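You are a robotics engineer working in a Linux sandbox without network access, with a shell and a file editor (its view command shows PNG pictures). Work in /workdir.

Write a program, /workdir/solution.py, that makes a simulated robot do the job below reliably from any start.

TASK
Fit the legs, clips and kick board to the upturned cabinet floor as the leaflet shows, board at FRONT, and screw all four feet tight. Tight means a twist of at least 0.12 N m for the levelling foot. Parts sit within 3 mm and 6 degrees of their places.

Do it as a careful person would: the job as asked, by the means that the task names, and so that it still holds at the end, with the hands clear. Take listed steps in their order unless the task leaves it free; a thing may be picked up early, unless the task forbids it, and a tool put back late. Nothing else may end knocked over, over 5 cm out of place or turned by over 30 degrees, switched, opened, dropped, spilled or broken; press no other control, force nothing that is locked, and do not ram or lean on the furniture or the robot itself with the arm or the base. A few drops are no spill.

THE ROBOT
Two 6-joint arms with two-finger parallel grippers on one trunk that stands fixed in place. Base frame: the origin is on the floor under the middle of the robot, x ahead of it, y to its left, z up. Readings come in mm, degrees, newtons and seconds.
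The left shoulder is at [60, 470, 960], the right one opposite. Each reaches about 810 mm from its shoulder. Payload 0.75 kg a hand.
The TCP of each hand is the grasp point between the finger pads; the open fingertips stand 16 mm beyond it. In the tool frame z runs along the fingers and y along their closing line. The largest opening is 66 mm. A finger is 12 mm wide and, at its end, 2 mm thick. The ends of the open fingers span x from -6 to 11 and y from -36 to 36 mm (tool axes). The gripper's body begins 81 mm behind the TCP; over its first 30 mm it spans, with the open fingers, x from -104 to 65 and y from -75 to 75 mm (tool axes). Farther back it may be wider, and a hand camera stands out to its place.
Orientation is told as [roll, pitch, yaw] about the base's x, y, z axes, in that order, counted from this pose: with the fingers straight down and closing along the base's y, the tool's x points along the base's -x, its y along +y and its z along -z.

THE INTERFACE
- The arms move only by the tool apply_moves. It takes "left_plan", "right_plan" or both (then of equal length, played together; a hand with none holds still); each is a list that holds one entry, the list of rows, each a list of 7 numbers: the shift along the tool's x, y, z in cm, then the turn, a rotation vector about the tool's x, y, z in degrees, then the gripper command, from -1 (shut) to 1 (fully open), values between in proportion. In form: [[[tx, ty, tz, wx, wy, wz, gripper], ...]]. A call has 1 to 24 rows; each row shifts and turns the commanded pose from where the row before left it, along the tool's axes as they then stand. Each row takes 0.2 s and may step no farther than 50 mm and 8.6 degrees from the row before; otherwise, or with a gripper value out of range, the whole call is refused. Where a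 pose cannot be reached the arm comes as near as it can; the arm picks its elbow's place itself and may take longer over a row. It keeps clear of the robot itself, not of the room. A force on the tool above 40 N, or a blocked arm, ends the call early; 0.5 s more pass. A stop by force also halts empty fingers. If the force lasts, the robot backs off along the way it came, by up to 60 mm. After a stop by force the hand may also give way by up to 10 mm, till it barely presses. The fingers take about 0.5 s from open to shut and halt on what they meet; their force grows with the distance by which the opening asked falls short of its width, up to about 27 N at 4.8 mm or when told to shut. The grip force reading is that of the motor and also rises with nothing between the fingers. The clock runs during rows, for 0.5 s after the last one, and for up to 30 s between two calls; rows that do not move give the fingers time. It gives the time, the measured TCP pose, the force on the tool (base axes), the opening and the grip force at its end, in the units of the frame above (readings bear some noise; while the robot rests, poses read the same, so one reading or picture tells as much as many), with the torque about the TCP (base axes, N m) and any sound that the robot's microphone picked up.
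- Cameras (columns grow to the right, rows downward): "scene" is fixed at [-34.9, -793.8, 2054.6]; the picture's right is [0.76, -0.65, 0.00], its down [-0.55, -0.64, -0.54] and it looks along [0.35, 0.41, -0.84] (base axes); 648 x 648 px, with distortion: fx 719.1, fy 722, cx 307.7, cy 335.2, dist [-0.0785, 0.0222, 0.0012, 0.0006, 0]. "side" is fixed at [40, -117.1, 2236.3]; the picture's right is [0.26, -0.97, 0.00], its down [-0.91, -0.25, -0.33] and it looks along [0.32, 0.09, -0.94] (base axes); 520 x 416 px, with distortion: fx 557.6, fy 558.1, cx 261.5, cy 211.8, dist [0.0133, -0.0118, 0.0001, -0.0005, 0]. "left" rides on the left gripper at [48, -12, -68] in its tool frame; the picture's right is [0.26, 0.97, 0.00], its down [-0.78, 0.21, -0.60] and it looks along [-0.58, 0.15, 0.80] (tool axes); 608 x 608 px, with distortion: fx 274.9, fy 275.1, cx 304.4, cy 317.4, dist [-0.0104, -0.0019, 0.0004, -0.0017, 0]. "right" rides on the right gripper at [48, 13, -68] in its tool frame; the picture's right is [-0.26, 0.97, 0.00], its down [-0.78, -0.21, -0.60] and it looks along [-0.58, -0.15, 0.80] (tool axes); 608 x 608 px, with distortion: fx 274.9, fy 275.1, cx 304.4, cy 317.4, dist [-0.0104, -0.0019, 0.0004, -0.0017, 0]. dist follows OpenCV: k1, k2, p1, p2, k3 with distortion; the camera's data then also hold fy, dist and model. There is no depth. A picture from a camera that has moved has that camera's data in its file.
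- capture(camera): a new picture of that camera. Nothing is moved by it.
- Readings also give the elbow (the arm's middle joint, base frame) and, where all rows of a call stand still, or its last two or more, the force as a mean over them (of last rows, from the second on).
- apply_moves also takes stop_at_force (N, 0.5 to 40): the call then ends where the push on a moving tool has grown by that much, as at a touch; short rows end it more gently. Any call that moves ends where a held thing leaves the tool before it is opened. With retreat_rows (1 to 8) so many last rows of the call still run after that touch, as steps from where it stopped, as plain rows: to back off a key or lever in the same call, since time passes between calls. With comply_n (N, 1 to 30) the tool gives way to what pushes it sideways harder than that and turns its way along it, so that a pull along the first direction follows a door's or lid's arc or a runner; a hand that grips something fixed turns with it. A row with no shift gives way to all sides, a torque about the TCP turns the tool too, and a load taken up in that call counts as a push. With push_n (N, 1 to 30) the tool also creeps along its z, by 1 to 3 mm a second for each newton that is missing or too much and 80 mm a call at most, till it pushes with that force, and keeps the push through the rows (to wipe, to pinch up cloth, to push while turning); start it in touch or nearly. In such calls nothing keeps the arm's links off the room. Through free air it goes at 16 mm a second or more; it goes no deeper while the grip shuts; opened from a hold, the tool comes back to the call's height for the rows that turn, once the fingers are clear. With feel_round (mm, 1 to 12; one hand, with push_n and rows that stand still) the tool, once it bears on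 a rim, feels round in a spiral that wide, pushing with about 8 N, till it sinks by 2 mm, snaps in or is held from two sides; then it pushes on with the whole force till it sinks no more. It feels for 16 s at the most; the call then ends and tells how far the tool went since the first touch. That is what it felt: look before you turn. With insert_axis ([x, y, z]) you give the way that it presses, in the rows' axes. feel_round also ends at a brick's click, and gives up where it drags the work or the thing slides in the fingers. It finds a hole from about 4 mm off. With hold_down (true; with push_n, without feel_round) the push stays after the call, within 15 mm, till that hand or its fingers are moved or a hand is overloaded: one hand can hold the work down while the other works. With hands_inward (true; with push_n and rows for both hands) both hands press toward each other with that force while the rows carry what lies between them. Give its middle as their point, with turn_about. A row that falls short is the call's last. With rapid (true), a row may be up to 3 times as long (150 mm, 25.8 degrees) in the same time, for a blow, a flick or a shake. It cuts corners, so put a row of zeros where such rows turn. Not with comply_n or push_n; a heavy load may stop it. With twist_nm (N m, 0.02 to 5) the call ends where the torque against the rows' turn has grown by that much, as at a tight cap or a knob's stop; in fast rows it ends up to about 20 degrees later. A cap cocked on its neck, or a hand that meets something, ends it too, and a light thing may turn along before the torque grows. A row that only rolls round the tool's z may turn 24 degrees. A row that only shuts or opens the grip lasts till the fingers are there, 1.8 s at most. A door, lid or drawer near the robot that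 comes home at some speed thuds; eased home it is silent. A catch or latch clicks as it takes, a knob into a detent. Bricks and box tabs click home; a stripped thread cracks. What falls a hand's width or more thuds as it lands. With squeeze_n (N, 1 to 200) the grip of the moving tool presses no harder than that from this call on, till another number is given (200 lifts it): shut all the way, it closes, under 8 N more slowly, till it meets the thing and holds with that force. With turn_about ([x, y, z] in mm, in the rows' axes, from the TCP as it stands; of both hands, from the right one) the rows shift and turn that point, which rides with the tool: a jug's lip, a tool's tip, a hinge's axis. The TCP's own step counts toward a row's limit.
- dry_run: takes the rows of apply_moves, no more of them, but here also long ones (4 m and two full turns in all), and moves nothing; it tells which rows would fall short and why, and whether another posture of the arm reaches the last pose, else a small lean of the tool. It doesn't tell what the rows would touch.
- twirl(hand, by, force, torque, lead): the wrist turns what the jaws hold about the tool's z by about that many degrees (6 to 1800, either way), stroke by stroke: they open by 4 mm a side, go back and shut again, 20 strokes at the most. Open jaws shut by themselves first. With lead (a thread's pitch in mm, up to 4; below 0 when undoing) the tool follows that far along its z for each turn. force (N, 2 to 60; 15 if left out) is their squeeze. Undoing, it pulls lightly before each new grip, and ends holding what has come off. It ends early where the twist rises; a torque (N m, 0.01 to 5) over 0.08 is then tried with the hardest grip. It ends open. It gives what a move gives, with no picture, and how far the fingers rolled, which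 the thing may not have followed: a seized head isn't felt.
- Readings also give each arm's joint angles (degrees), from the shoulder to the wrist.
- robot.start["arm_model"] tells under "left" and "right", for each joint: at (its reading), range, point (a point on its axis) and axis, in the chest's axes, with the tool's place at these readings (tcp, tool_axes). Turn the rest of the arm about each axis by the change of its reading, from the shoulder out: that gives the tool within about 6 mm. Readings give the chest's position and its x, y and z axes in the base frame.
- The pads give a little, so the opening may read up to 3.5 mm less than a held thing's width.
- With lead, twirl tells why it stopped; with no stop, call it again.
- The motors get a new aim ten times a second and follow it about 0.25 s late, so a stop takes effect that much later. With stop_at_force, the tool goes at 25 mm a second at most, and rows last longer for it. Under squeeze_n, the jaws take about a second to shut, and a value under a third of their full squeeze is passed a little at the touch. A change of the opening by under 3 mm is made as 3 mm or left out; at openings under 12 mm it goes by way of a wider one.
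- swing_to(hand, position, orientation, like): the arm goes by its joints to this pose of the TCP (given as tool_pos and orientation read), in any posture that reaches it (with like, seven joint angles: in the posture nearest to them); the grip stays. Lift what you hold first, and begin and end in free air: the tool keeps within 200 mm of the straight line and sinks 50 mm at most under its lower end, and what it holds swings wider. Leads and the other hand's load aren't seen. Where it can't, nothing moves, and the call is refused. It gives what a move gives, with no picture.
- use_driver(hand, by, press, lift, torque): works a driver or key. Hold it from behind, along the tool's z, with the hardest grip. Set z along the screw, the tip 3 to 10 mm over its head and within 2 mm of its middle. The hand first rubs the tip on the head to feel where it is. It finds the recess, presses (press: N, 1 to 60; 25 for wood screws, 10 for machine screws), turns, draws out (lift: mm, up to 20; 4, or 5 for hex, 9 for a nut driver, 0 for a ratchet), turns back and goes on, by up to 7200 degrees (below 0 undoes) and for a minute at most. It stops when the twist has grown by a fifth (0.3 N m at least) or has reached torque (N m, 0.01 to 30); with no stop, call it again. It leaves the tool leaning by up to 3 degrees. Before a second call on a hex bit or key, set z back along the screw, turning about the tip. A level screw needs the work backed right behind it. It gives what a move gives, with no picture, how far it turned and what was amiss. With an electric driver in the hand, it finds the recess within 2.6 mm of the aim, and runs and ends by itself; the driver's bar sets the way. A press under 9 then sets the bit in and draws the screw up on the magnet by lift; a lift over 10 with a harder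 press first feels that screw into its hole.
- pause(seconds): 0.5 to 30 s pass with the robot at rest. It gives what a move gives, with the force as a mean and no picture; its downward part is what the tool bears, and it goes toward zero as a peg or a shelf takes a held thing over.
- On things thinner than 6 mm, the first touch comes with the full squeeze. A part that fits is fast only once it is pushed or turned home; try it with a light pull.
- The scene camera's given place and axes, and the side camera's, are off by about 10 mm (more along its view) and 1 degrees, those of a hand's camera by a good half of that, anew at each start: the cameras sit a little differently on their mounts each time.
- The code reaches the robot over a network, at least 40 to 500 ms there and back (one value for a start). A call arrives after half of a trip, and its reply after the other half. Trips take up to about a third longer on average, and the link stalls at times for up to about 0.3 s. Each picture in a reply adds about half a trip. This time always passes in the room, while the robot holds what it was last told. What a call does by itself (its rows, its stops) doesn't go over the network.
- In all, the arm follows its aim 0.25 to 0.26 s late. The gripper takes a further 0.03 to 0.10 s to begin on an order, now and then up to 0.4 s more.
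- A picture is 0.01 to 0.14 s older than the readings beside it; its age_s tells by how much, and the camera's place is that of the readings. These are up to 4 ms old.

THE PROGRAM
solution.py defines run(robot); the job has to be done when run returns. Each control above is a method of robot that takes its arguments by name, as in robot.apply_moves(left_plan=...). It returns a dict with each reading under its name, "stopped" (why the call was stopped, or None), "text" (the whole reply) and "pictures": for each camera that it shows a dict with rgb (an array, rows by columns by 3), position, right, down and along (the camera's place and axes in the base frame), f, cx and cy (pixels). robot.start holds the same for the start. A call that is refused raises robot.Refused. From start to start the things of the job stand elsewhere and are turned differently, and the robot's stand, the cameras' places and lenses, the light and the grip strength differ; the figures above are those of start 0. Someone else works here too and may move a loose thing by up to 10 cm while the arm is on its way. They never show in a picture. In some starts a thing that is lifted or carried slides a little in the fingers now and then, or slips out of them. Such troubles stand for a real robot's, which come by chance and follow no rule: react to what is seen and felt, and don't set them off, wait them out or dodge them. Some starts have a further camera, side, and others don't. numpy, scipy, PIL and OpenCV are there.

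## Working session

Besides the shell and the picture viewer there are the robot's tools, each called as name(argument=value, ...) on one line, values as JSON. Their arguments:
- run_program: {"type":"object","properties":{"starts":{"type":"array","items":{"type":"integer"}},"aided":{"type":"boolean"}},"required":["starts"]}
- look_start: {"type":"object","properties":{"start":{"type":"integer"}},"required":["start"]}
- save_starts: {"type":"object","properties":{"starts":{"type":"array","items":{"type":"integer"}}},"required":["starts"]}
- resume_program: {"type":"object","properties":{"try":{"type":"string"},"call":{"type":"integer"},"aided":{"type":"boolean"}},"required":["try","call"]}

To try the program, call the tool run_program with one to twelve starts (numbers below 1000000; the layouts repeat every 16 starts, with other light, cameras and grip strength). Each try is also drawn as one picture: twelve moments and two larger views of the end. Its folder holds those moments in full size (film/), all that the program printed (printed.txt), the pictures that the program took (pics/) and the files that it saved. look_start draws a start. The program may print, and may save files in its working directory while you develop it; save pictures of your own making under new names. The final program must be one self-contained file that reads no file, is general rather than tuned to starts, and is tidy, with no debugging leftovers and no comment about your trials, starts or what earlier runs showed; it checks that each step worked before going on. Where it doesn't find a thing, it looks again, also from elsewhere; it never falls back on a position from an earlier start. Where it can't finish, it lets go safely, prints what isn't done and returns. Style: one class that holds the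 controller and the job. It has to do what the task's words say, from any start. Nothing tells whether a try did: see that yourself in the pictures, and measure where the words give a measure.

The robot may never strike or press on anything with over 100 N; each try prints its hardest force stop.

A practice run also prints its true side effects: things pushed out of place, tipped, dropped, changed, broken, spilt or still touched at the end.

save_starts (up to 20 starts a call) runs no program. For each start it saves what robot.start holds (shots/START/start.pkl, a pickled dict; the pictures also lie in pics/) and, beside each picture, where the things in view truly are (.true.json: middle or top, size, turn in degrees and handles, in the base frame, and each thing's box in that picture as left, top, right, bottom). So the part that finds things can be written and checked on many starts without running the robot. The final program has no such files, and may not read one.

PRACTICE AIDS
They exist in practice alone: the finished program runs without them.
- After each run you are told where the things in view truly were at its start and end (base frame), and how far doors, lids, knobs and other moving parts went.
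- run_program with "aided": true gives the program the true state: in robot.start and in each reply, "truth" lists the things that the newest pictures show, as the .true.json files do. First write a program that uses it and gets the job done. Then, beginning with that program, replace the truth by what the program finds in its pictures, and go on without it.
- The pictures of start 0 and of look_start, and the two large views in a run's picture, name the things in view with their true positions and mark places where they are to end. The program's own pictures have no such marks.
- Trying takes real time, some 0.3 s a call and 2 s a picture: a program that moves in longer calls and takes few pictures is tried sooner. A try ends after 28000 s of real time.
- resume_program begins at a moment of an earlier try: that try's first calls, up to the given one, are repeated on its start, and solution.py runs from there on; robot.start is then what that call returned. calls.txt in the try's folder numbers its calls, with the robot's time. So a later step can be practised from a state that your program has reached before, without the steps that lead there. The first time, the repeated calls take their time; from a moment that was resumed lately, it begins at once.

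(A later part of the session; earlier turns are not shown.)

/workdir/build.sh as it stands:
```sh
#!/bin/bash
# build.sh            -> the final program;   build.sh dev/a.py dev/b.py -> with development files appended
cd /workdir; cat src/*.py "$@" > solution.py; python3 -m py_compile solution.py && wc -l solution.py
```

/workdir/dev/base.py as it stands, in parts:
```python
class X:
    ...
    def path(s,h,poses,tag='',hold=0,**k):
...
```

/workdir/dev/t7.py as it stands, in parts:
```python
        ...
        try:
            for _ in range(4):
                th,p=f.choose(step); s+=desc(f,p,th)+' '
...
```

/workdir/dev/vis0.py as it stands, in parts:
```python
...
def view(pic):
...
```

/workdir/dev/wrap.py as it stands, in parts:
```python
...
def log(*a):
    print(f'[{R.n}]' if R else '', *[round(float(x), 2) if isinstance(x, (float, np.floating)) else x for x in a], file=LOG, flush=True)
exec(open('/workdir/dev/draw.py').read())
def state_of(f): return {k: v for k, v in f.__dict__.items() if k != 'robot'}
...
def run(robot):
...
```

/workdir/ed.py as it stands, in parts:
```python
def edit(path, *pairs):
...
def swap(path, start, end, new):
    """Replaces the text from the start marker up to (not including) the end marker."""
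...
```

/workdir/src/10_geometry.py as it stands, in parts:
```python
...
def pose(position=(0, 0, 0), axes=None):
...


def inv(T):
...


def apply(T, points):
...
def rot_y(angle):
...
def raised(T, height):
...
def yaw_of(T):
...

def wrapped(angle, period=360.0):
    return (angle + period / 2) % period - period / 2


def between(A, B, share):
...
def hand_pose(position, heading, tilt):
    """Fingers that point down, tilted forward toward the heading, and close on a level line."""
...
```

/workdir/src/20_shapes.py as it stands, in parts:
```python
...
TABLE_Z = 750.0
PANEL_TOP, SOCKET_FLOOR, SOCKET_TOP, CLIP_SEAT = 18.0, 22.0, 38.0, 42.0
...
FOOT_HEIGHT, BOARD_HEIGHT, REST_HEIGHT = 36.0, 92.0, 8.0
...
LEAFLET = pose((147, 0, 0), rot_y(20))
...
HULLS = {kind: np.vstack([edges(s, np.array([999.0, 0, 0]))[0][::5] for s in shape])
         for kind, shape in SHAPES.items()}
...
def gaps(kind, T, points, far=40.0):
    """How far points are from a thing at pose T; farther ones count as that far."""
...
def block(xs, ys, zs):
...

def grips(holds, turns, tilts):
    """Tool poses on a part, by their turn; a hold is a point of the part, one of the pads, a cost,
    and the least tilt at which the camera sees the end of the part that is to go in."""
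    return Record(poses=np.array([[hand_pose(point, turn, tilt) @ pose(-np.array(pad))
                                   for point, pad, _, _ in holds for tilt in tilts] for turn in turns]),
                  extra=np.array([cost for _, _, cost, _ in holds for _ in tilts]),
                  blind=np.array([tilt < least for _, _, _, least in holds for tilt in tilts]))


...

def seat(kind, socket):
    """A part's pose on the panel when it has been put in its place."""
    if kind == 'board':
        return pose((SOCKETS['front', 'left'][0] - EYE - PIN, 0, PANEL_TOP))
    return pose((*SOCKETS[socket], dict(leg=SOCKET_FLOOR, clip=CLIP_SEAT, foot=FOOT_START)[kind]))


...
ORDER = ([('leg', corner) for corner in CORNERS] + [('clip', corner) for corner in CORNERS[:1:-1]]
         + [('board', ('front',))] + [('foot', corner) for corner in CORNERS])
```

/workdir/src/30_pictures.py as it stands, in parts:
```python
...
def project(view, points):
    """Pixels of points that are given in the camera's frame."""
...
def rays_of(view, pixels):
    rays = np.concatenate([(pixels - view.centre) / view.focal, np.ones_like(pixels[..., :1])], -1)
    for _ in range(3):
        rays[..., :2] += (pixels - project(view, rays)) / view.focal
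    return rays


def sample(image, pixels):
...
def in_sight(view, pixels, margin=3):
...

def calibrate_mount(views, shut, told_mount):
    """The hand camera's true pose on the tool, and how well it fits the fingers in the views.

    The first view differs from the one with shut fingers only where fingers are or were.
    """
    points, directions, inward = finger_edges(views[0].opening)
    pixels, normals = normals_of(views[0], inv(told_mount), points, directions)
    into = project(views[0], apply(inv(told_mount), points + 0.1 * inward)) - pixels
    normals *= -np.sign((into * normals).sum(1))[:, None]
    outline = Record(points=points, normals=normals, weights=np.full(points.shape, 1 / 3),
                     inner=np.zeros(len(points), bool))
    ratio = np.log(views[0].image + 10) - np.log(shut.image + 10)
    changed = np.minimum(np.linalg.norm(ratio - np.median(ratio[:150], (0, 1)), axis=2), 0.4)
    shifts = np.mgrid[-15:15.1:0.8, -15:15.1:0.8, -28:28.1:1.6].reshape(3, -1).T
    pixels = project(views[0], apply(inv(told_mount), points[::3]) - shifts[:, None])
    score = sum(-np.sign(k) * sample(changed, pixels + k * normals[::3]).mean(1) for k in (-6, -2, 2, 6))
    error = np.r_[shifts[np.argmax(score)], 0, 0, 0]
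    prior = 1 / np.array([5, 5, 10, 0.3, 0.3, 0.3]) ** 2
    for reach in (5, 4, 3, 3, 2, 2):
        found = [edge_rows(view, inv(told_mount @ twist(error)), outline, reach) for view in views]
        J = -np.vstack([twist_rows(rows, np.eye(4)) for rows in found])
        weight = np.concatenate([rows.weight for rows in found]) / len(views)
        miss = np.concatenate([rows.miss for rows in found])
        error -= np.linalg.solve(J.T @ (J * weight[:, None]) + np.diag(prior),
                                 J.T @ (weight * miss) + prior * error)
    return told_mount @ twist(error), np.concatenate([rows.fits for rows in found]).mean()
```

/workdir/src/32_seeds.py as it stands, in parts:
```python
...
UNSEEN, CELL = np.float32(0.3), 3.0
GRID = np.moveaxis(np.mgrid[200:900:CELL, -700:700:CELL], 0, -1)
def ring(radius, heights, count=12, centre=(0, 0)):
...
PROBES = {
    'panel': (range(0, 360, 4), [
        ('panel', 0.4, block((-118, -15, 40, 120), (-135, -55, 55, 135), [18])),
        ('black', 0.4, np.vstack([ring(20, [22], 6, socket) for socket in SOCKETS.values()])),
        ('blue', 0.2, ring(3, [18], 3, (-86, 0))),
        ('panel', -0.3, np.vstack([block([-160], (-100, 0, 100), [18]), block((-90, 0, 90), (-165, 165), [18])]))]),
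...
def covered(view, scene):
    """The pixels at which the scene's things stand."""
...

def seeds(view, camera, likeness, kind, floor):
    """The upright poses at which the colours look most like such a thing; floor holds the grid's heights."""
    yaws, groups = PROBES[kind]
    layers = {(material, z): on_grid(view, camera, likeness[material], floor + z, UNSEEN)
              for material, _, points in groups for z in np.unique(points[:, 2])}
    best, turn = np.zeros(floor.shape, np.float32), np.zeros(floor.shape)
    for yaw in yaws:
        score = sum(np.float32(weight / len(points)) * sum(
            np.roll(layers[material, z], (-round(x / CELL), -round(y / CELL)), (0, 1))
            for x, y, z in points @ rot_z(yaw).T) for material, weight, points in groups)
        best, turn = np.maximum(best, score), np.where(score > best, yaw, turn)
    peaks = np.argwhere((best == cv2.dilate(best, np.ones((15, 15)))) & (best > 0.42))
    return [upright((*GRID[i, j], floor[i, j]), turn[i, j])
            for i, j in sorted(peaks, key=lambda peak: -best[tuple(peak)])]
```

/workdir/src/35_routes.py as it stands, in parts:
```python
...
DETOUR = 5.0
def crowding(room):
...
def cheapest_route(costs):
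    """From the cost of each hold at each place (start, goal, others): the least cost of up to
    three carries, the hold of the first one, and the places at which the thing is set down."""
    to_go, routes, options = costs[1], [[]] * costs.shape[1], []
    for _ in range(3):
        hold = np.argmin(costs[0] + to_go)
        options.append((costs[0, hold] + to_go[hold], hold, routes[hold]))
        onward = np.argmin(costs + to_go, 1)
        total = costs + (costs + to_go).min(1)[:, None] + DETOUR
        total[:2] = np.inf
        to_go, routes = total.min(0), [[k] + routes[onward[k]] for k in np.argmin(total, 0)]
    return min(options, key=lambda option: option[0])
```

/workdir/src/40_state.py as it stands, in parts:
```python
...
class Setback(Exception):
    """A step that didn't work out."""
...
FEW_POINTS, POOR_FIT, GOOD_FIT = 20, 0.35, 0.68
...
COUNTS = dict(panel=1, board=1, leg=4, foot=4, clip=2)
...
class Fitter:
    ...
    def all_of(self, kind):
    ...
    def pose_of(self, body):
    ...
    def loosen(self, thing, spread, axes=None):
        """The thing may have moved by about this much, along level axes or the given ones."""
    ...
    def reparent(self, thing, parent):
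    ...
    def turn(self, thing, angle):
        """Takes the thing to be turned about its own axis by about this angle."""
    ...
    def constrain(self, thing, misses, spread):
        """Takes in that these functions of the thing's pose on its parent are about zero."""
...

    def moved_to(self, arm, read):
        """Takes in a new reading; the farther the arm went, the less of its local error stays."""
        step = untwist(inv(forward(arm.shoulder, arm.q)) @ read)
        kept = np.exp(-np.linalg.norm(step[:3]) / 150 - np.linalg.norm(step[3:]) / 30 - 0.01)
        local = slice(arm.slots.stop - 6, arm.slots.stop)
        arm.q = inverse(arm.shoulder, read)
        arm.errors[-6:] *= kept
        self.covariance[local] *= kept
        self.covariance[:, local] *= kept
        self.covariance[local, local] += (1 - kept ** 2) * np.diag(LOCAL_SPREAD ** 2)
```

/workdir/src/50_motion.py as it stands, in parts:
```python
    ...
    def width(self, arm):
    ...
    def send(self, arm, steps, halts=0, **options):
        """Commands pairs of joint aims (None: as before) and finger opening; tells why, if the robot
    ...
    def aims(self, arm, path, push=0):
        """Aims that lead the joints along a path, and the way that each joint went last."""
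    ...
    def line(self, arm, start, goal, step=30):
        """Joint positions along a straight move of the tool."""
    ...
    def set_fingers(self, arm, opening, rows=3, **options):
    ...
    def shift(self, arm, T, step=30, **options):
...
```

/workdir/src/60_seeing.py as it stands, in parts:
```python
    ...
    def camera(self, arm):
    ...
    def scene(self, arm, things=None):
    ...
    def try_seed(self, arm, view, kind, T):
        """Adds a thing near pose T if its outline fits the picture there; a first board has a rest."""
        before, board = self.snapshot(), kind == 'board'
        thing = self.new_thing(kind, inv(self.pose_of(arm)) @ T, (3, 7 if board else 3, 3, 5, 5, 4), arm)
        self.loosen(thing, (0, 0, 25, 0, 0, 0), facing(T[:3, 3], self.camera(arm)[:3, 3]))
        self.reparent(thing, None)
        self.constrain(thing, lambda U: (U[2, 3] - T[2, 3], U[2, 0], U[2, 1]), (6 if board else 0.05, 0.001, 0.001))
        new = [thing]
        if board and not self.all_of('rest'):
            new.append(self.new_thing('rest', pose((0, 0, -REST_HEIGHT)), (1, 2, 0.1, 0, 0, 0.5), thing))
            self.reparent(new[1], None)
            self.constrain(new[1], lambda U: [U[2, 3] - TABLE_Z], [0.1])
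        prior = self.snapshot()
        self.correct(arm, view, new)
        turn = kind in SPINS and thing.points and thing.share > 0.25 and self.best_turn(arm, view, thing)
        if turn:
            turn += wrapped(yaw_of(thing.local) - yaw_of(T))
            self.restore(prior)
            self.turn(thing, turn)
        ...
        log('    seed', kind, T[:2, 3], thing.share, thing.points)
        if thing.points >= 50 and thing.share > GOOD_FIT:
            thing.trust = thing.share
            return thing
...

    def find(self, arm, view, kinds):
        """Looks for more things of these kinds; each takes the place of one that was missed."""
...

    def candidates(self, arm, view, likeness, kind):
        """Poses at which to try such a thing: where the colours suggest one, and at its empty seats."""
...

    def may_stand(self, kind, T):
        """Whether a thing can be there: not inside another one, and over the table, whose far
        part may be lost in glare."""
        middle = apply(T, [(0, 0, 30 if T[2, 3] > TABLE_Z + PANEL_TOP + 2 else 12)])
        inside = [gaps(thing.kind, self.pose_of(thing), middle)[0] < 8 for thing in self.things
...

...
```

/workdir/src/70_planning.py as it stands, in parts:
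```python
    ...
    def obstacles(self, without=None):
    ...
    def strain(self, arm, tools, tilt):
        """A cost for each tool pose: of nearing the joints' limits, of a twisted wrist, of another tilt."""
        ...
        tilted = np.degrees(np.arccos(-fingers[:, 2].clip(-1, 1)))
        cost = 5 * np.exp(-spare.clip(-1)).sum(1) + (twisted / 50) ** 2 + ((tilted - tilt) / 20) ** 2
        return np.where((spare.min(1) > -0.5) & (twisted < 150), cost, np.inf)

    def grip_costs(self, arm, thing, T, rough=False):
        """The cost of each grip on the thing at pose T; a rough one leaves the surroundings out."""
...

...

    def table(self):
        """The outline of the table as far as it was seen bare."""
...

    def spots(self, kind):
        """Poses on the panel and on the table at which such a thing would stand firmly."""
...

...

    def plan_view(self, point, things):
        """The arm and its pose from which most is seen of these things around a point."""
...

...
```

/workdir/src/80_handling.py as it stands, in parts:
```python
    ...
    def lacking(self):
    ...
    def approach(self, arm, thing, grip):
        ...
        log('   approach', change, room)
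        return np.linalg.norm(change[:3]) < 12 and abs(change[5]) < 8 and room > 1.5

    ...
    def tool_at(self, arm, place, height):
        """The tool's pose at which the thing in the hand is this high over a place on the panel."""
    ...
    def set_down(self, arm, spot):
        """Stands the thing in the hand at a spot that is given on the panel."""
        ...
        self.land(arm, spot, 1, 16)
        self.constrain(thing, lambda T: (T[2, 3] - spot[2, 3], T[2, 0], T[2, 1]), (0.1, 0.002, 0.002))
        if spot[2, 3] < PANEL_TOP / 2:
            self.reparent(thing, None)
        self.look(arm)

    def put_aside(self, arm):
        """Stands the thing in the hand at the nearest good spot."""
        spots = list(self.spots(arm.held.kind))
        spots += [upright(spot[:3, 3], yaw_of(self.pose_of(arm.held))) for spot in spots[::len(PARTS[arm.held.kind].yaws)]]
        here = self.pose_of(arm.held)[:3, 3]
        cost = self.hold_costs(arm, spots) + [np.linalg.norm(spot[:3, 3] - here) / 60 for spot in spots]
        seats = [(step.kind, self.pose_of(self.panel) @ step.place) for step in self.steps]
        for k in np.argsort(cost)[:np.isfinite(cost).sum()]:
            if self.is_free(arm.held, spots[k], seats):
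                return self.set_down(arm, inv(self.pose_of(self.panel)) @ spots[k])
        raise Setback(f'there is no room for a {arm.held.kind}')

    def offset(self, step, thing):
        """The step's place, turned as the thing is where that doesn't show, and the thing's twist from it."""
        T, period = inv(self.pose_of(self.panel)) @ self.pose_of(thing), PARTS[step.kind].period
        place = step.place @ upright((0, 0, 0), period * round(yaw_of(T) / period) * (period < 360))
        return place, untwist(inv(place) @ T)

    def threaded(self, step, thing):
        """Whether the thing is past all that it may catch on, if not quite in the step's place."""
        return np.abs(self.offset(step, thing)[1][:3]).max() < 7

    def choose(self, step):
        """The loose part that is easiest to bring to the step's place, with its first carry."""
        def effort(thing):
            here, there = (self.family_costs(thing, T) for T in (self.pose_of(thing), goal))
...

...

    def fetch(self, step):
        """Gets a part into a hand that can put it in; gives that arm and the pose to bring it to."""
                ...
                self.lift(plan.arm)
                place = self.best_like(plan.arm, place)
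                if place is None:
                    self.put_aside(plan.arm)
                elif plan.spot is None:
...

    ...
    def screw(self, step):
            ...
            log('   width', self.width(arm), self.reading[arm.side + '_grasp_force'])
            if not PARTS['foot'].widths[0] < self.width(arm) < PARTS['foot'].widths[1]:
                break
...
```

```bash
cd /workdir && cat > /tmp/e3.py <<'E'
import sys; sys.path.insert(0,'/workdir')
from ed import *
edit('10', "def wrapped(", '''def stands(T):
    return T[2, 2] > 0.85


def wrapped(''')
swap('20', "def grips(holds", "def seat(", '''def hold(height, pad, tilts, cost=0.0, least=0):
    """Ways to bring a point of the pads to a part's axis, and the least tilt of the hand at which its
    camera sees the end of the part that is to go in."""
    return [Record(pose=hand_pose((0, 0, height), 0, tilt) @ pose((-pad[0], 0, -pad[1])), cost=cost,
                   blind=tilt < least) for tilt in tilts]


def grips(turns, holds):
    """Tool poses on a part, by their turn about its axis and their hold."""
    return Record(poses=np.array([[upright((0, 0, 0), turn) @ way.pose for way in holds] for turn in turns]),
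                  cost=np.array([way.cost for way in holds]), blind=np.array([way.blind for way in holds]))


def resting(tilt, radius, height, middle):
    """The pose of a round part that lies tilted on a rim, with its middle over the origin."""
    axes = rot_y(tilt)
    return pose((-axes[0, 2] * middle, 0, -axes[2] @ (radius, 0, height)), axes)


ALL_ROUND = range(0, 360, 10)
LEG_HOLDS = hold(47, (3, 0), range(20, 61, 5), least=35) + hold(76, (4, 6), range(20, 61, 5), 4, 45)
FOOT_HOLDS = hold(31, (3.5, 5), range(0, 61, 5)) + hold(32, (4.5, 11), range(0, 61, 5), 1.5)

# Of each part: its weight (N), the least and greatest width that the grip reads, the opening with
# which the fingers go round it, the tilt of the hand that suits it, how high above its grip the hand
# looks at it, the turn after which it looks the same, the turns in which it may be set aside, the
# heights above its seat at which it may catch on the way in (each with a lead toward FRONT), the turn
# by which it is wiggled there, the push that seats it, how far above the seat it may be let go, how
# far it may sit off (sideways, upward, in angle), and its grips.
PARTS = {
    'leg': Record(weight=0.4, widths=(21, 34), opening=50, tilt=40, hover=70, period=90, yaws=(0, 30, 60),
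                  catches=[(16, 0)], wiggle=7, push=5, slack=9, limits=(3, 3, 6),
                  grips=grips(ALL_ROUND, LEG_HOLDS)),
    'clip': Record(weight=0.1, widths=(35, 43), opening=58, tilt=15, hover=40, period=360, yaws=range(-60, 61, 30),
                   catches=[(66, 0), (40, 0)], wiggle=0, push=3, slack=12, limits=(2.8, 2.5, 4.5),
                   grips=grips(np.r_[-50:51:10, 130:231:10], hold(10, (4.5, 10), range(0, 46, 5)))),
    'board': Record(weight=2.0, widths=(12, 19), opening=44, tilt=10, hover=50, period=360, yaws=range(-105, 16, 15),
                    catches=[(38, 4), (10, 0)], wiggle=0.6, push=4, slack=6, limits=(1.8, 2.5, 4),
                    grips=grips((90, 270), hold(78, (3, 0), range(-10, 41, 5), least=-10))),
    'foot': Record(weight=0.4, widths=(33, 54), opening=66, tilt=20, hover=40, period=10, yaws=(0,),
                   catches=[(16, 0)], wiggle=0, push=1, slack=10, limits=(4, 6, 9),
                   grips=grips(ALL_ROUND, FOOT_HOLDS)),
}

# The poses in which a part that fell may lie (on its side first), and its grips then.
FALLEN = {
    'leg': Record(poses=[resting(98.5, 21.9, 20, 43)], grips=grips(ALL_ROUND, LEG_HOLDS + hold(
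        45, (4, 8), np.outer((1, -1), (45, 50, 55, 60, 80, 100, 120)).ravel(), least=35))),
    'foot': Record(poses=[resting(75.7, 25.85, 28, 18), resting(180, 0, FOOT_HEIGHT, 18)], grips=grips(
        ALL_ROUND, FOOT_HOLDS + hold(31, (3.5, 5), (-55, -50, -45, -40, -35, 75, -75))
        + hold(9, (4.5, 9), np.outer((1, -1), (110, 120, 125, 130, 135, 180)).ravel()))),
}


''')
edit('30', "def calibrate_mount", '''def is_plain(view, points):
    """Whether the picture has about one lightness at these points, given in the camera's frame."""
    pixels = project(view, points)
    level = np.log(sample(view.image, pixels).mean(1) + 10)[in_sight(view, pixels)]
    return len(level) < 8 or np.percentile(np.abs(level - np.median(level)), 60) < 0.2


def calibrate_mount''')
edit('32', """def seeds(view, camera, likeness, kind, floor):
    \"\"\"The upright poses at which the colours look most like such a thing; floor holds the grid's heights.\"\"\"
    yaws, groups = PROBES[kind]
""", """def seeds(view, camera, likeness, kind, floor, stance):
    \"\"\"The poses at which the colours look most like such a thing in this stance; floor holds the
    grid's heights.\"\"\"
    yaws, groups = PROBES[kind]
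    if not stands(stance):
        yaws = range(0, 360, 15) if stance[2, 2] > -0.9 else [0]
        groups = [(material, weight, 3 * np.round(apply(stance, points) / 3)) for material, weight, points in groups]
""", "    return [upright((*GRID[i, j], floor[i, j]), turn[i, j])\n", "    return [upright((*GRID[i, j], floor[i, j]), turn[i, j]) @ stance\n")
edit('40', "    def moved_to(self", '''    def lay(self, thing, T, spread=0.1):
        """Takes in that the thing rests at the height and tilt of this pose on its parent."""
        tilt = 0.002 if stands(T) else 0.03
        self.constrain(thing, lambda U: U[2] - T[2], (tilt, tilt, tilt, spread if stands(T) else 1.0))

    def moved_to(self''')
edit('60', """        self.reparent(thing, None)
        self.constrain(thing, lambda U: (U[2, 3] - T[2, 3], U[2, 0], U[2, 1]), (6 if board else 0.05, 0.001, 0.001))
""", """        self.loosen(thing, np.multiply((3, 3, 0, 0, 0, 8), not stands(T)))
        self.reparent(thing, None)
        self.lay(thing, T, 6 if board else 0.05)
""", "turn += wrapped(yaw_of(thing.local) - yaw_of(T))", "turn += yaw_of(inv(T) @ thing.local)",
"""        if thing.points >= 50 and thing.share > GOOD_FIT:
""", """        if thing.points >= 50 and thing.share > GOOD_FIT and (kind != 'foot' or self.like_foot(arm, view, thing)):
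""", "    def find(self", '''    def like_foot(self, arm, view, foot):
        """A foot's top is plain, but for the hollow that shows when it stands on its head."""
        T = self.pose_of(foot)
        top = np.vstack([ring(radius, [FOOT_HEIGHT * stands(T)], radius // 2 + 3) for radius in (3, 10, 17)])
        return abs(T[2, 2]) < 0.7 or is_plain(view, apply(inv(self.camera(arm)) @ T, top)) == stands(T)

    def find(self''')
swap('60', "    def candidates(self", "    def may_stand", '''    def suggested(self, arm, view, likeness, kind, stance):
        """The poses in this stance at which the colours suggest one more such thing."""
        known = [thing for thing in self.things if thing.doubt == 0 and (thing.kind != 'panel' or kind == 'board')]
        leaflets = [('leaflet', T @ LEAFLET) for _, T in self.scene(arm, self.all_of('panel'))]
        mask = covered(view, self.scene(arm, known) + leaflets) & (kind != 'panel')
        masked = {material: np.where(mask, UNSEEN, image) for material, image in likeness.items()}
        floor = np.full(GRID.shape[:2], TABLE_Z) if kind in ('panel', 'board') else self.floor()
        return seeds(view, self.camera(arm), masked, kind, floor, stance)[:COUNTS[kind] + 2]

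    def candidates(self, arm, view, likeness, kind):
        """Poses at which to try such a thing: standing, and after a setback also at its empty seats
        and fallen near where one was lost."""
        for T in self.suggested(arm, view, likeness, kind, np.eye(4)):
            yield raised(T, REST_HEIGHT * (kind == 'board'))
        troubled = [step for step in self.steps if step.failures and self.all_of('panel')]
        for step in troubled:
            if step.kind == kind and step.thing is None:
                yield self.pose_of(self.panel) @ step.place
        for stance in FALLEN[kind].poses if troubled and kind in FALLEN else ():
            for T in self.suggested(arm, view, likeness, kind, stance) if kind in self.lacking() else ():
                if np.linalg.norm(T[:2, 3] - self.lost_at) < 400:
                    yield T
                    yield T @ inv(stance) @ upright((0, 0, 0), 180) @ stance

''')
edit('60', "middle = apply(T, [(0, 0, 30 if T[2, 3] > TABLE_Z + PANEL_TOP + 2 else 12)])",
  "middle = apply(T, [(0, 0, 30 if T[2, 3] > TABLE_Z + PANEL_TOP + 2 and stands(T) else 12)])")
edit('70', """        cost = 5 * np.exp(-spare.clip(-1)).sum(1) + (twisted / 50) ** 2 + ((tilted - tilt) / 20) ** 2
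""", """        cost = (5 * np.exp(-spare.clip(-1)).sum(1) + (twisted / 50) ** 2 + ((tilted - tilt) / 20) ** 2
                + (tools[:, 2, 1] / 0.15) ** 2)
""")
swap('70', "    def grip_costs", "    def table(self)", '''    def grips_of(self, thing):
        return (PARTS if stands(self.pose_of(thing)) else FALLEN)[thing.kind].grips

    def grip_costs(self, arm, thing, T, rough=False):
        """The cost of each grip on the thing at pose T; a rough one leaves the surroundings out."""
        part, own = PARTS[thing.kind], self.grips_of(thing)
        tools = T @ own.poses
        cost = np.full(tools.shape[:2], np.inf)
        usable = (tools[..., 2, 2] < -0.45) & (np.abs(tools[..., 2, 1]) < 0.2)
        cost[usable] = self.strain(arm, tools[usable], part.tilt)
        usable = cost < 20
        if usable.any() and not rough:
            room = self.room(arm, tools[usable], part.opening, self.obstacles(thing))
            around = self.room(arm, tools[usable], part.opening, [(thing.kind, T)])[0]
            cost[usable] += np.where((room.min(0) > 3) & (around > 3), crowding(room), np.inf)
        return np.where(usable, cost + own.cost, np.inf)

    def family_costs(self, thing, T, rough=False):
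        """For both arms, the least cost among grips that differ only by a turn that doesn't matter."""
        costs = np.array([self.grip_costs(arm, thing, T, rough) for arm in self.arms])
        if not stands(T):
            costs[:] = costs.min(1, keepdims=True)
        return costs.reshape(2, 360 // PARTS[thing.kind].period, -1).min(1)

''')
swap('70', "    def spots(self", "    def plan_view", '''    def spots(self, kind, lying=False):
        """Poses on the panel and on the table at which such a thing would stand firmly, or lie."""
        panel, table = self.pose_of(self.panel), self.table()
        stance, yaws, pace = (FALLEN[kind].poses[0], range(0, 360, 30), 40) if lying else (
            np.eye(4), PARTS[kind].yaws, 20)
        base = block([0], (-50, 50), [0]) if kind == 'board' else block((-30 * lying, 30 * lying), [0], [0])
        for position in block(range(-205, 120, pace), range(-340, 341, pace), [0]):
            for spot in (upright(position, yaw) for yaw in yaws):
                if (np.abs(apply(spot, base)) <= (118 if kind == 'board' else 108, 125, 0)).all():
                    yield panel @ raised(spot, PANEL_TOP) @ stance
                elif all(cv2.pointPolygonTest(table, p[:2].tolist(), True) > 30 for p in apply(panel @ spot, base)):
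                    yield panel @ spot @ stance

    def is_free(self, thing, T, reserved=()):
        hull = apply(T, HULLS[thing.kind])
        hull[:, 2] = hull[:, 2].clip(hull[:, 2].min() + 8)
        return all(gaps(kind, other, hull).min() > 6 for kind, other in self.obstacles(thing) + list(reserved))

    def plan_route(self, thing, goal):
        """The first carry on the thing's best way to the goal, which may lead over spots between."""
        places, own = [self.pose_of(thing), goal], self.grips_of(thing)
        costs = np.array([self.family_costs(thing, T) for T in places])
        costs[1] += np.resize(8.0 * own.blind, costs.shape[2])
        if costs[0].min() < np.inf and costs.sum(0).min() >= DETOUR + 2 * costs.min((1, 2)).sum():
            places += list(self.spots(thing.kind)) + ([] if stands(places[0]) else list(self.spots(thing.kind, True)))
            costs = np.array(list(costs) + [self.family_costs(thing, T, True) + 1.5 for T in places[2:]])
        costs, checked = costs.reshape(len(places), -1), {0, 1}
        while True:
            cost, choice, route = cheapest_route(costs)
            if cost == np.inf:
                return Record(cost=cost)
            if checked.issuperset(route):
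                break
            k = next(k for k in route if k not in checked)
            costs[k] = self.family_costs(thing, places[k]).ravel() if self.is_free(thing, places[k]) else np.inf
            checked.add(k)
        side, family = divmod(choice, costs.shape[1] // 2)
        families = costs.shape[1] // 2 if stands(places[0]) else len(own.cost)
        alike = self.grip_costs(self.arms[side], thing, places[0]).reshape(-1, families)[:, family % families]
        grip = own.poses.reshape(-1, families, 4, 4)[np.argmin(alike), family % families]
        return Record(cost=cost, arm=self.arms[side], grip=grip, spot=places[route[0]] if route else None)

    def hold_costs(self, arm, places):
        """The cost of bringing the thing in the hand to each of these poses."""
        part, tools = PARTS[arm.held.kind], np.array(places) @ inv(arm.held.local)
        cost = self.strain(arm, tools, np.degrees(np.arccos(-tools[:, 2, 2].clip(-1, 1))))
        usable = cost < 30
        if usable.any():
            room = self.room(arm, tools[usable], part.opening, self.obstacles(arm.held))
            cost[usable] += np.where(room.min(0) > 1, crowding(room), np.inf)
        return np.where(cost < 30, cost, np.inf)

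    def equals_of(self, arm, place):
        """The poses that look like this one for the thing in the hand; on its side, those with level fingers."""
        closing = np.degrees(np.arctan2(*arm.held.local[1, :2]))
        turns = range(0, 360, PARTS[arm.held.kind].period) if stands(place) else (closing, closing + 180)
        return [place @ upright((0, 0, 0), turn) for turn in turns]

    def best_like(self, arm, place):
        """Of the poses on the panel that look like this one, the best for the thing in the hand."""
        alike = self.equals_of(arm, place)
        cost = self.hold_costs(arm, self.pose_of(self.panel) @ np.array(alike))
        log('   like', cost.min())
        return alike[np.argmin(cost)] if cost.min() < np.inf else None

''')
edit('35', "up to\n    three carries", "up to\n    four carries", "for _ in range(3):", "for _ in range(4):")
edit('80', "abs(change[5]) < 8 and", "np.linalg.norm(change[3:]) < 8 and",
"""        self.constrain(thing, lambda T: (T[2, 3] - spot[2, 3], T[2, 0], T[2, 1]), (0.1, 0.002, 0.002))
        if spot[2, 3] < PANEL_TOP / 2:
""", """        self.lay(thing, spot)
        if apply(spot, HULLS[thing.kind])[:, 2].min() < PANEL_TOP / 2:
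""", "if not PARTS['foot'].widths[0] < self.width(arm) < PARTS['foot'].widths[1]:", "if abs(self.width(arm) - 50) > 5:")
swap('80', "    def put_aside", "    def offset", '''    def put_aside(self, arm):
        """Stands the thing in the hand at the nearest good spot; if the grip doesn't allow that, lays it down."""
        kind, here = arm.held.kind, self.pose_of(arm.held)
        spots = list(self.spots(kind))
        spots += [upright(spot[:3, 3], yaw_of(here)) for spot in spots[::len(PARTS[kind].yaws)]]
        if not stands(here):
            spots = [T for spot in spots[::3] + list(self.spots(kind, True)) for T in self.equals_of(arm, spot)[::1 + 2 * (kind == 'foot' and stands(spot))]]
        cost = self.hold_costs(arm, spots) + [np.linalg.norm(T[:3, 3] - here[:3, 3]) / 60 + 15 * (not stands(T))
                                              for T in spots]
        seats = [(step.kind, self.pose_of(self.panel) @ step.place) for step in self.steps]
        for k in np.argsort(cost)[:np.isfinite(cost).sum()]:
            if self.is_free(arm.held, spots[k], seats):
                return self.set_down(arm, inv(self.pose_of(self.panel)) @ spots[k])
        raise Setback(f'there is no room for a {kind}')

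''')
edit('80', """        return np.abs(self.offset(step, thing)[1][:3]).max() < 7
""", """        return np.abs(self.offset(step, thing)[1][:3]).max() < 7 and stands(self.pose_of(thing))
""")
swap('80', "        def effort(thing):", "    def fetch", '''        def rank(thing):
            T = self.pose_of(thing)
            here, there = self.family_costs(thing, T), self.family_costs(thing, goal)
            effort = min((here + there).min(), here.min() + min(there.min(), 100) + 2 * DETOUR)
            return gaps(thing.kind, T, goal[None, :3, 3])[0] > 30, stands(T), effort

        goal = self.pose_of(self.panel) @ step.place
        known = sorted(self.all_of(step.kind), key=lambda thing: (not thing.fitted, thing.doubt, -thing.trust))
        loose = [thing for thing in known[:COUNTS[step.kind]] if not (thing.fitted or thing.doubt)]
        for thing in sorted(loose, key=rank):
            plan = self.plan_route(thing, goal)
            if plan.cost < np.inf:
                return thing, plan
        raise Setback(f'no {step.kind} can be brought to its place')

''')
E
python3 /tmp/e3.py && ./build.sh dev/rec.py dev/wrap.py && cat dev/full.py dev/draw.py
```

```text
2028 solution.py
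"""full.py RUN cols scale n ... -> re-studies looks with the present source and draws them"""
exec(open('/workdir/dev/off.py').read())
VERBOSE=bool(os.environ.get('V'))
run=sys.argv[1]; ims=[]; S=float(sys.argv[3])
for a in sys.argv[4:]:
    if '/' in a: run=a; continue
    f,arm,view=before_look(run,int(a)); f.study(arm,view,view.search)
    txt=' '.join(f'{t.kind[:2]}{i}{"H" if t is arm.held else ""}:{t.share:.2f}/{t.points}{"?" * t.doubt}' for i, t in enumerate(f.things) if t.points)
    print(a,txt); ims.append(drawn(f,arm,view,S,run[-7:]+' '+a)[:int(float(os.environ.get('H',540))*S)])
mont(ims,int(sys.argv[2]),'v/a.png',1)
NAMES = {'cabinet floor panel': 'panel', 'cabinet leg': 'leg', 'kick board clip': 'clip', 'oak kick board': 'board', 'levelling foot': 'foot', 'board rest': 'rest'}
MIDDLE = dict(panel=(0, 0, 19), leg=(0, 0, 43), clip=(-11.75, 0, 7), board=(7.75, 0, 46), foot=(0, 0, 18), rest=(0, 0, 13))
def true_things(truth):
    out = []
    for t in truth:
        k = NAMES.get(t['name'])
        if k: out.append((k, upright(t['centre'], t['yaw'] + 90) @ pose(-np.array(MIDDLE[k])), t.get('tilt', 0)))
    return out
def drawn(f, arm, view, scale=2, text=''):
    im = (255 * (view.image[..., ::-1] / 255.) ** 0.7).astype(np.uint8)
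    im = cv2.resize(im, None, fx=scale, fy=scale, interpolation=cv2.INTER_CUBIC)
    scene = f.scene(arm) + [('table', inv(f.camera(arm)) @ pose((0, 0, TABLE_Z)))]
    P = lambda p: tuple(np.round(((p + 0.5) * scale - 0.5) * 8).astype(int).tolist())
    for i in range(len(f.things)):
        o = contour(view, scene, i)
        if len(o.points) < 3: continue
        r = edge_rows(view, scene[i][1], o, 2); px = project(view, r.points)
        for p, ok in zip(px, r.fits):
            cv2.circle(im, P(p), 6, (0, 255, 0) if ok else (0, 0, 255), -1, cv2.LINE_AA, 3)
    cv2.putText(im, text, (5, 22), 0, 0.7, (0, 255, 255), 2)
    return im
```

```bash
cd /workdir && cat > /tmp/e4.py <<'E'
import sys; sys.path.insert(0,'/workdir')
from ed import *
swap('70', "    def spots(self", "    def is_free", '''    def spots(self, thing):
        """Poses on the panel and on the table at which the thing would stand firmly, or lie if it isn't upright."""
        panel, table, here = self.pose_of(self.panel), self.table(), self.pose_of(thing)
        base = block([0], (-50, 50), [0]) if thing.kind == 'board' else np.zeros((1, 3))
        stances = [(np.eye(4), PARTS[thing.kind].yaws, 20, base)]
        if not stands(here):
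            stances.append((FALLEN[thing.kind].poses[0], range(0, 360, 30), 40, block((-30, 30), [0], [0])))
        elif PARTS[thing.kind].period == 360:
            stances.append((np.eye(4), [yaw_of(inv(panel) @ here)], 20, base))
        for stance, yaws, pace, base in stances:
            for spot in (upright(p, yaw) for p in block(range(-205, 120, pace), range(-340, 341, pace), [0])
                         for yaw in yaws):
                if (np.abs(apply(spot, base)) <= (118 if thing.kind == 'board' else 108, 125, 0)).all():
                    yield panel @ raised(spot, PANEL_TOP) @ stance
                elif all(cv2.pointPolygonTest(table, p[:2].tolist(), True) > 30 for p in apply(panel @ spot, base)):
                    yield panel @ spot @ stance

''')
edit('70', "list(self.spots(thing.kind)) + ([] if stands(places[0]) else list(self.spots(thing.kind, True)))", "self.spots(thing)")
swap('70', "    def equals_of", "    def plan_view", '''    def best_like(self, arm, place):
        """Of the poses on the panel that are as good as this one, the best for the thing in the hand,
        and its cost; on its side, the thing is to lie between level fingers."""
        closing = np.degrees(np.arctan2(*arm.held.local[1, :2]))
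        turns = range(0, 360, PARTS[arm.held.kind].period) if stands(place) else (closing, closing + 180)
        alike = np.array([place @ upright((0, 0, 0), turn) for turn in turns])
        cost = self.hold_costs(arm, self.pose_of(self.panel) @ alike)
        return alike[np.argmin(cost)], cost.min()

''')
swap('80', "    def put_aside", "    def offset", '''    def put_aside(self, arm):
        """Stands the thing in the hand at a good spot nearby; if the grip doesn't allow that, lays it down."""
        def remoteness(spot):
            return np.linalg.norm(spot[:3, 3] - here) / 60 + 15 * (not stands(spot))

        here, panel, best = self.pose_of(arm.held)[:3, 3], self.pose_of(self.panel), Record(cost=np.inf)
        seats = [(step.kind, panel @ step.place) for step in self.steps]
        for spot in sorted(self.spots(arm.held), key=remoteness):
            if remoteness(spot) < best.cost and self.is_free(arm.held, spot, seats):
                place, cost = self.best_like(arm, inv(panel) @ spot)
                if cost + remoteness(spot) < best.cost:
                    best = Record(cost=cost + remoteness(spot), place=place)
        if best.cost == np.inf:
            raise Setback(f'there is no room for a {arm.held.kind}')
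        self.set_down(arm, best.place)

''')
edit('80', """                place = self.best_like(plan.arm, place)
                if place is None:
""", """                place, cost = self.best_like(plan.arm, place)
                log('   like', cost)
                if cost == np.inf:
""")
E
python3 /tmp/e4.py && ./build.sh dev/rec.py dev/wrap.py && grep -E "  look" runs/018_start30/debug.txt | awk -F'[][]' '$2>88 && $2<200 {printf "%s ", $2}'; echo; V=1 python3 dev/full.py runs/018_start30 3 1.0 93 95 97 170 172 174 2>&1 | cut -c1-150 | tail -60
```

```text
2030 solution.py
93 95 97 99 101 103 105 107 109 111 113 115 117 119 121 124 126 128 130 132 134 136 138 140 142 144 146 148 150 152 155 160 164 170 172 174 176 178 180 182 184 186 188 190 192 194 196 198 
    seed leg [ 686.94 -153.96] 0.31 64
    seed leg [ 688.01 -207.08] 0.37 38
    seed leg [ 527.99 -118.92] 0.12 85
93 pa0:0.97/448 le5:0.95/86 le7:1.00/65 fo8:0.71/84 fo9:0.72/82 fo10:0.55/89 fo11:0.72/92
    again foot 15.75 2.0 -2.0 0.59
    seed leg [ 659. -160.] 0.12 88
    seed leg [ 686.89 -154.04] 0.21 91
    seed leg [ 671.   -211.53] 0.23 65
    seed leg [ 500.92 -177.01] 0.14 64
    seed leg [ 583.08 -154.99] 0.38 48
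    seed leg [607.17  65.26] 0.12 42
95 pa0:0.96/385 le5:0.91/64 le6:0.92/64 le7:0.92/99 fo8:0.74/98 fo9:0.74/94 fo10:0.76/106 fo11:0.62/105
    again foot 7.65 1.4 -2.4 0.5
    seed leg [ 443. -160.] 0.38 69
    seed leg [ 407. -166.] 0.35 57
    seed leg [ 650. -166.] 0.34 68
    seed leg [515.  -4.] 0.32 0
    seed leg [ 686.74 -154.08] 0.29 85
    seed leg [ 505.74 -123.17] 0.11 89
    seed leg [ 466.08 -145.99] 0.39 114
    seed leg [ 383.92 -168.01] 0.39 136
    seed leg [ 671.   -208.53] 0.35 69
    seed leg [493.93 -16.07] 0.2 25
97 pa0:0.90/534 le5:1.00/90 le7:1.00/88 fo8:0.63/51 fo9:0.76/88 fo10:0.82/104 fo11:0.88/100
    again foot 16.35 -5.2 -2.4 0.57
    seed leg [ 425. -310.] 0.34 58
    seed leg [ 467. -319.] 0.37 63
    seed leg [ 440. -172.] 0.21 102
    seed leg [ 515. -187.] 0.38 29
    seed leg [ 687.1  -154.01] 0.33 46
    seed leg [ 484.08 -324.01] 0.95 143
    seed leg [ 548.26 -205.83] 0.08 51
    seed leg [ 505.74 -132.17] 0.36 59
    seed leg [ 457.08 -148.99] 0.78 117
    seed leg [ 346.47 -163.  ] 0.47 53
    seed leg [ 634.17 -196.26] 0.39 51
    seed leg [ 542.   -408.47] 0.38 116
170 pa0:0.98/381 le6:1.00/85 fo7:0.74/87 fo8:0.79/75 fo9:0.71/103 fo10:0.54/109 le11:0.95/143 le12:0.78/117
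    again foot 16.35 6.6 10.2 0.69
    seed leg [ 425. -313.] 0.19 64
    seed leg [ 470. -322.] 0.49 59
    seed leg [ 440. -172.] 0.16 80
    seed leg [ 554. -421.] 0.18 91
    seed leg [ 687.08 -153.95] 0.0 0
    seed leg [ 481.08 -324.01] 0.99 153
    seed leg [ 548.26 -208.83] 0.18 56
    seed leg [ 505.74 -135.17] 0.16 32
    seed leg [ 472.08 -148.99] 0.42 107
    seed leg [ 389.92 -171.01] 0.48 97
    seed leg [ 569.   -408.47] 0.47 118
172 pa0:0.93/229 le6:1.00/64 fo7:0.83/81 fo8:0.79/86 fo9:0.66/109 fo10:0.75/102 le11:0.99/153
    again foot 12.6 4.0 6.0 0.68
    again foot 14.1 5.2 8.0 0.69
    seed leg [ 482. -325.] 0.5 40
    seed leg [ 687. -154.] 0.0 0
    seed leg [ 592.08 -166.99] 0.08 76
    seed leg [ 593.99 -406.92] 0.3 113
    seed leg [ 434.92 -310.99] 0.26 62
    seed leg [ 517.08 -333.01] 0.3 56
174 pa0:0.93/217 le6:1.00/74 fo7:0.72/72 fo8:0.80/64 fo9:0.67/84 fo10:0.65/94
```

View /workdir/v/a.png

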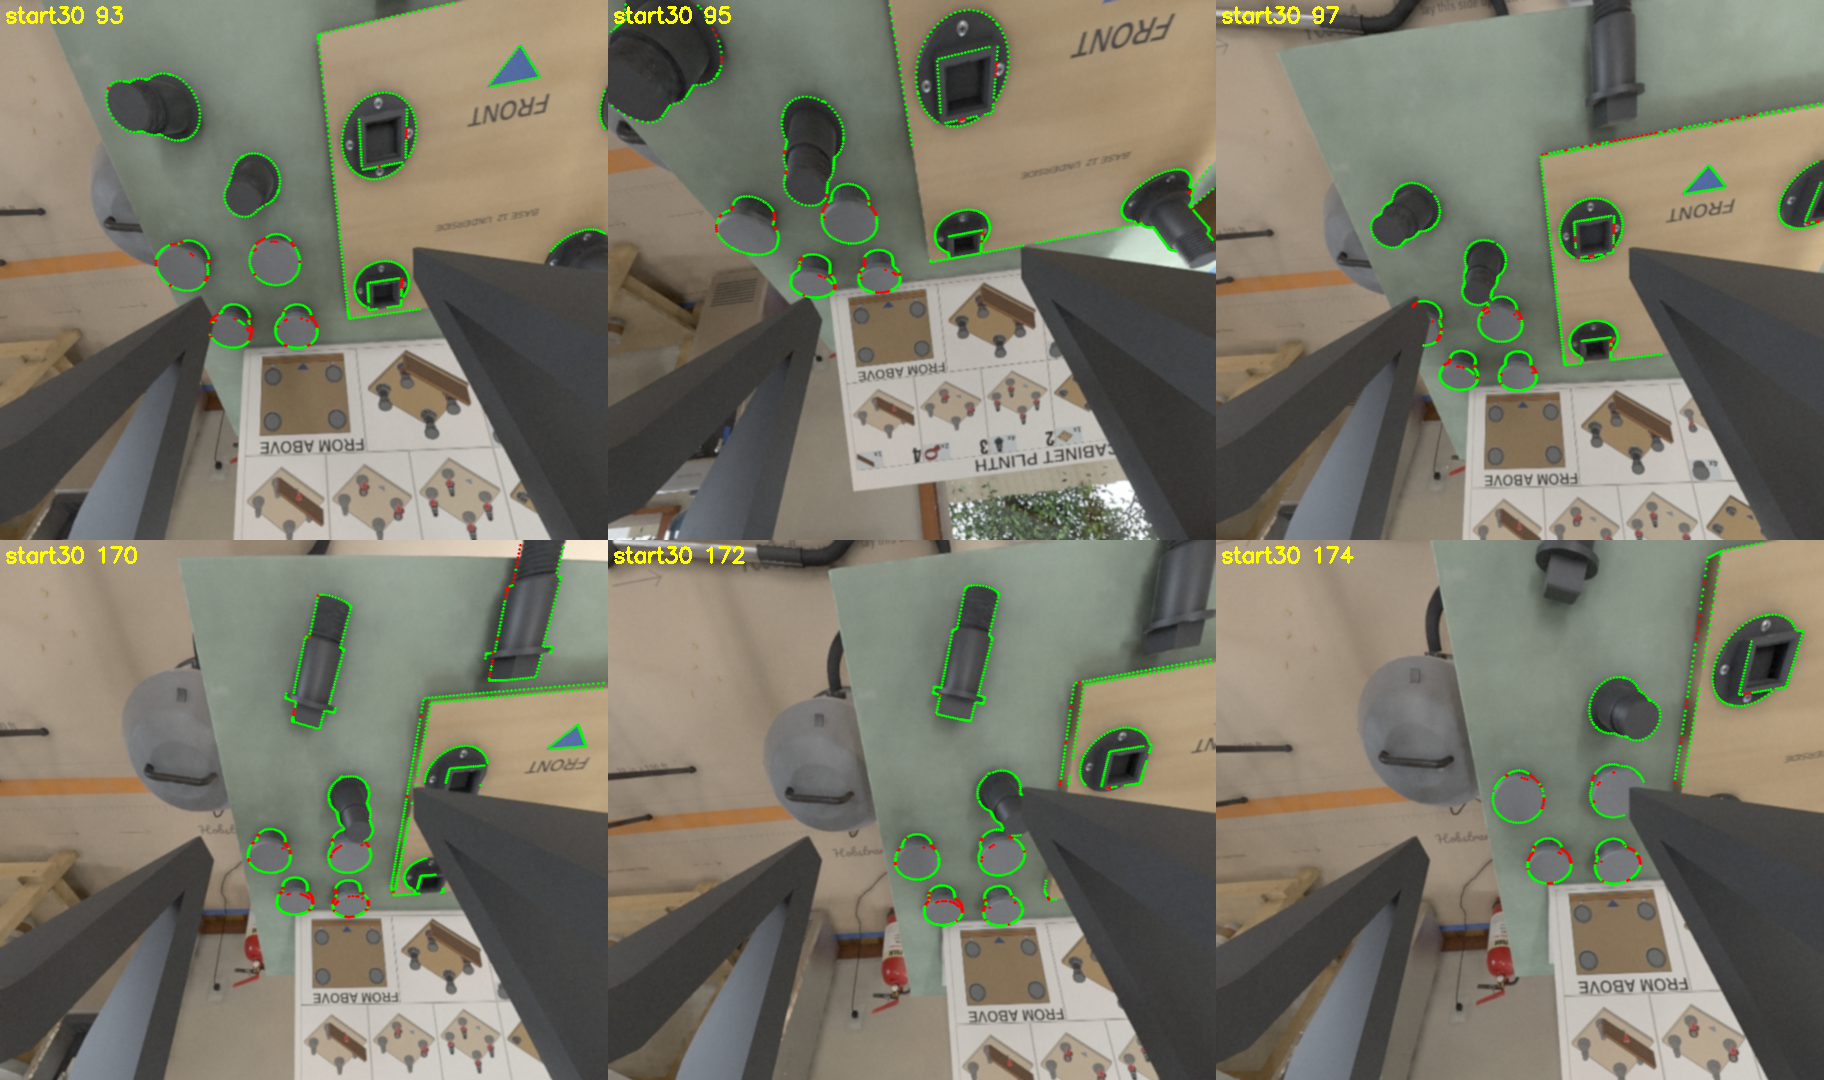

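```bash
cd /workdir && cat > dev/drop.py <<'E'

# ---- development: a short job with deliberate drops
ORDER[:] = [('leg', ('rear', 'right')), ('leg', ('front', 'left')), ('clip', ('front', 'left')), ('foot', ('rear', 'right')), ('foot', ('front', 'left'))]
_carry = Fitter.carry; _do = Fitter.do
Fitter.screw = lambda self, step: None
Fitter.inspect = lambda self, steps: None
Fitter.clear_board = lambda self: None
def carry(self, arm, place, height):
    step = next(s for s in self.steps if not s.done)
    if not getattr(step, 'dropped', 0):
        step.dropped = 1
        rng = np.random.default_rng(int(abs(self.pose_of(arm)[0, 3]) * 1000))
        up = raised(self.pose_of(arm), rng.uniform(50, 100)); goal = self.tool_at(arm, place, height)
        way = (goal[:3, 3] - up[:3, 3]) * (1, 1, 0); s = rng.uniform(0.1, 0.8)
        self.shift(arm, up)
        path = self.line(arm, up, pose(way * s) @ up, 20); aims = self.aims(arm, path)[0]; w = self.width(arm)
        log('DROP', step.name, (pose(way * s) @ up)[:3, 3])
        self.send(arm, [(a, 0) for a in aims[:-2]] + [(a, min(w + 8, 66)) for a in aims[-2:]] + [(None, min(w + 8, 66))] * 2 + [(None, 0)] * 4)
        self.set_fingers(arm, 0, 5)
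    _carry(self, arm, place, height)
Fitter.carry = carry
E
./build.sh dev/rec.py dev/wrap.py dev/drop.py
```

```text
2051 solution.py
```

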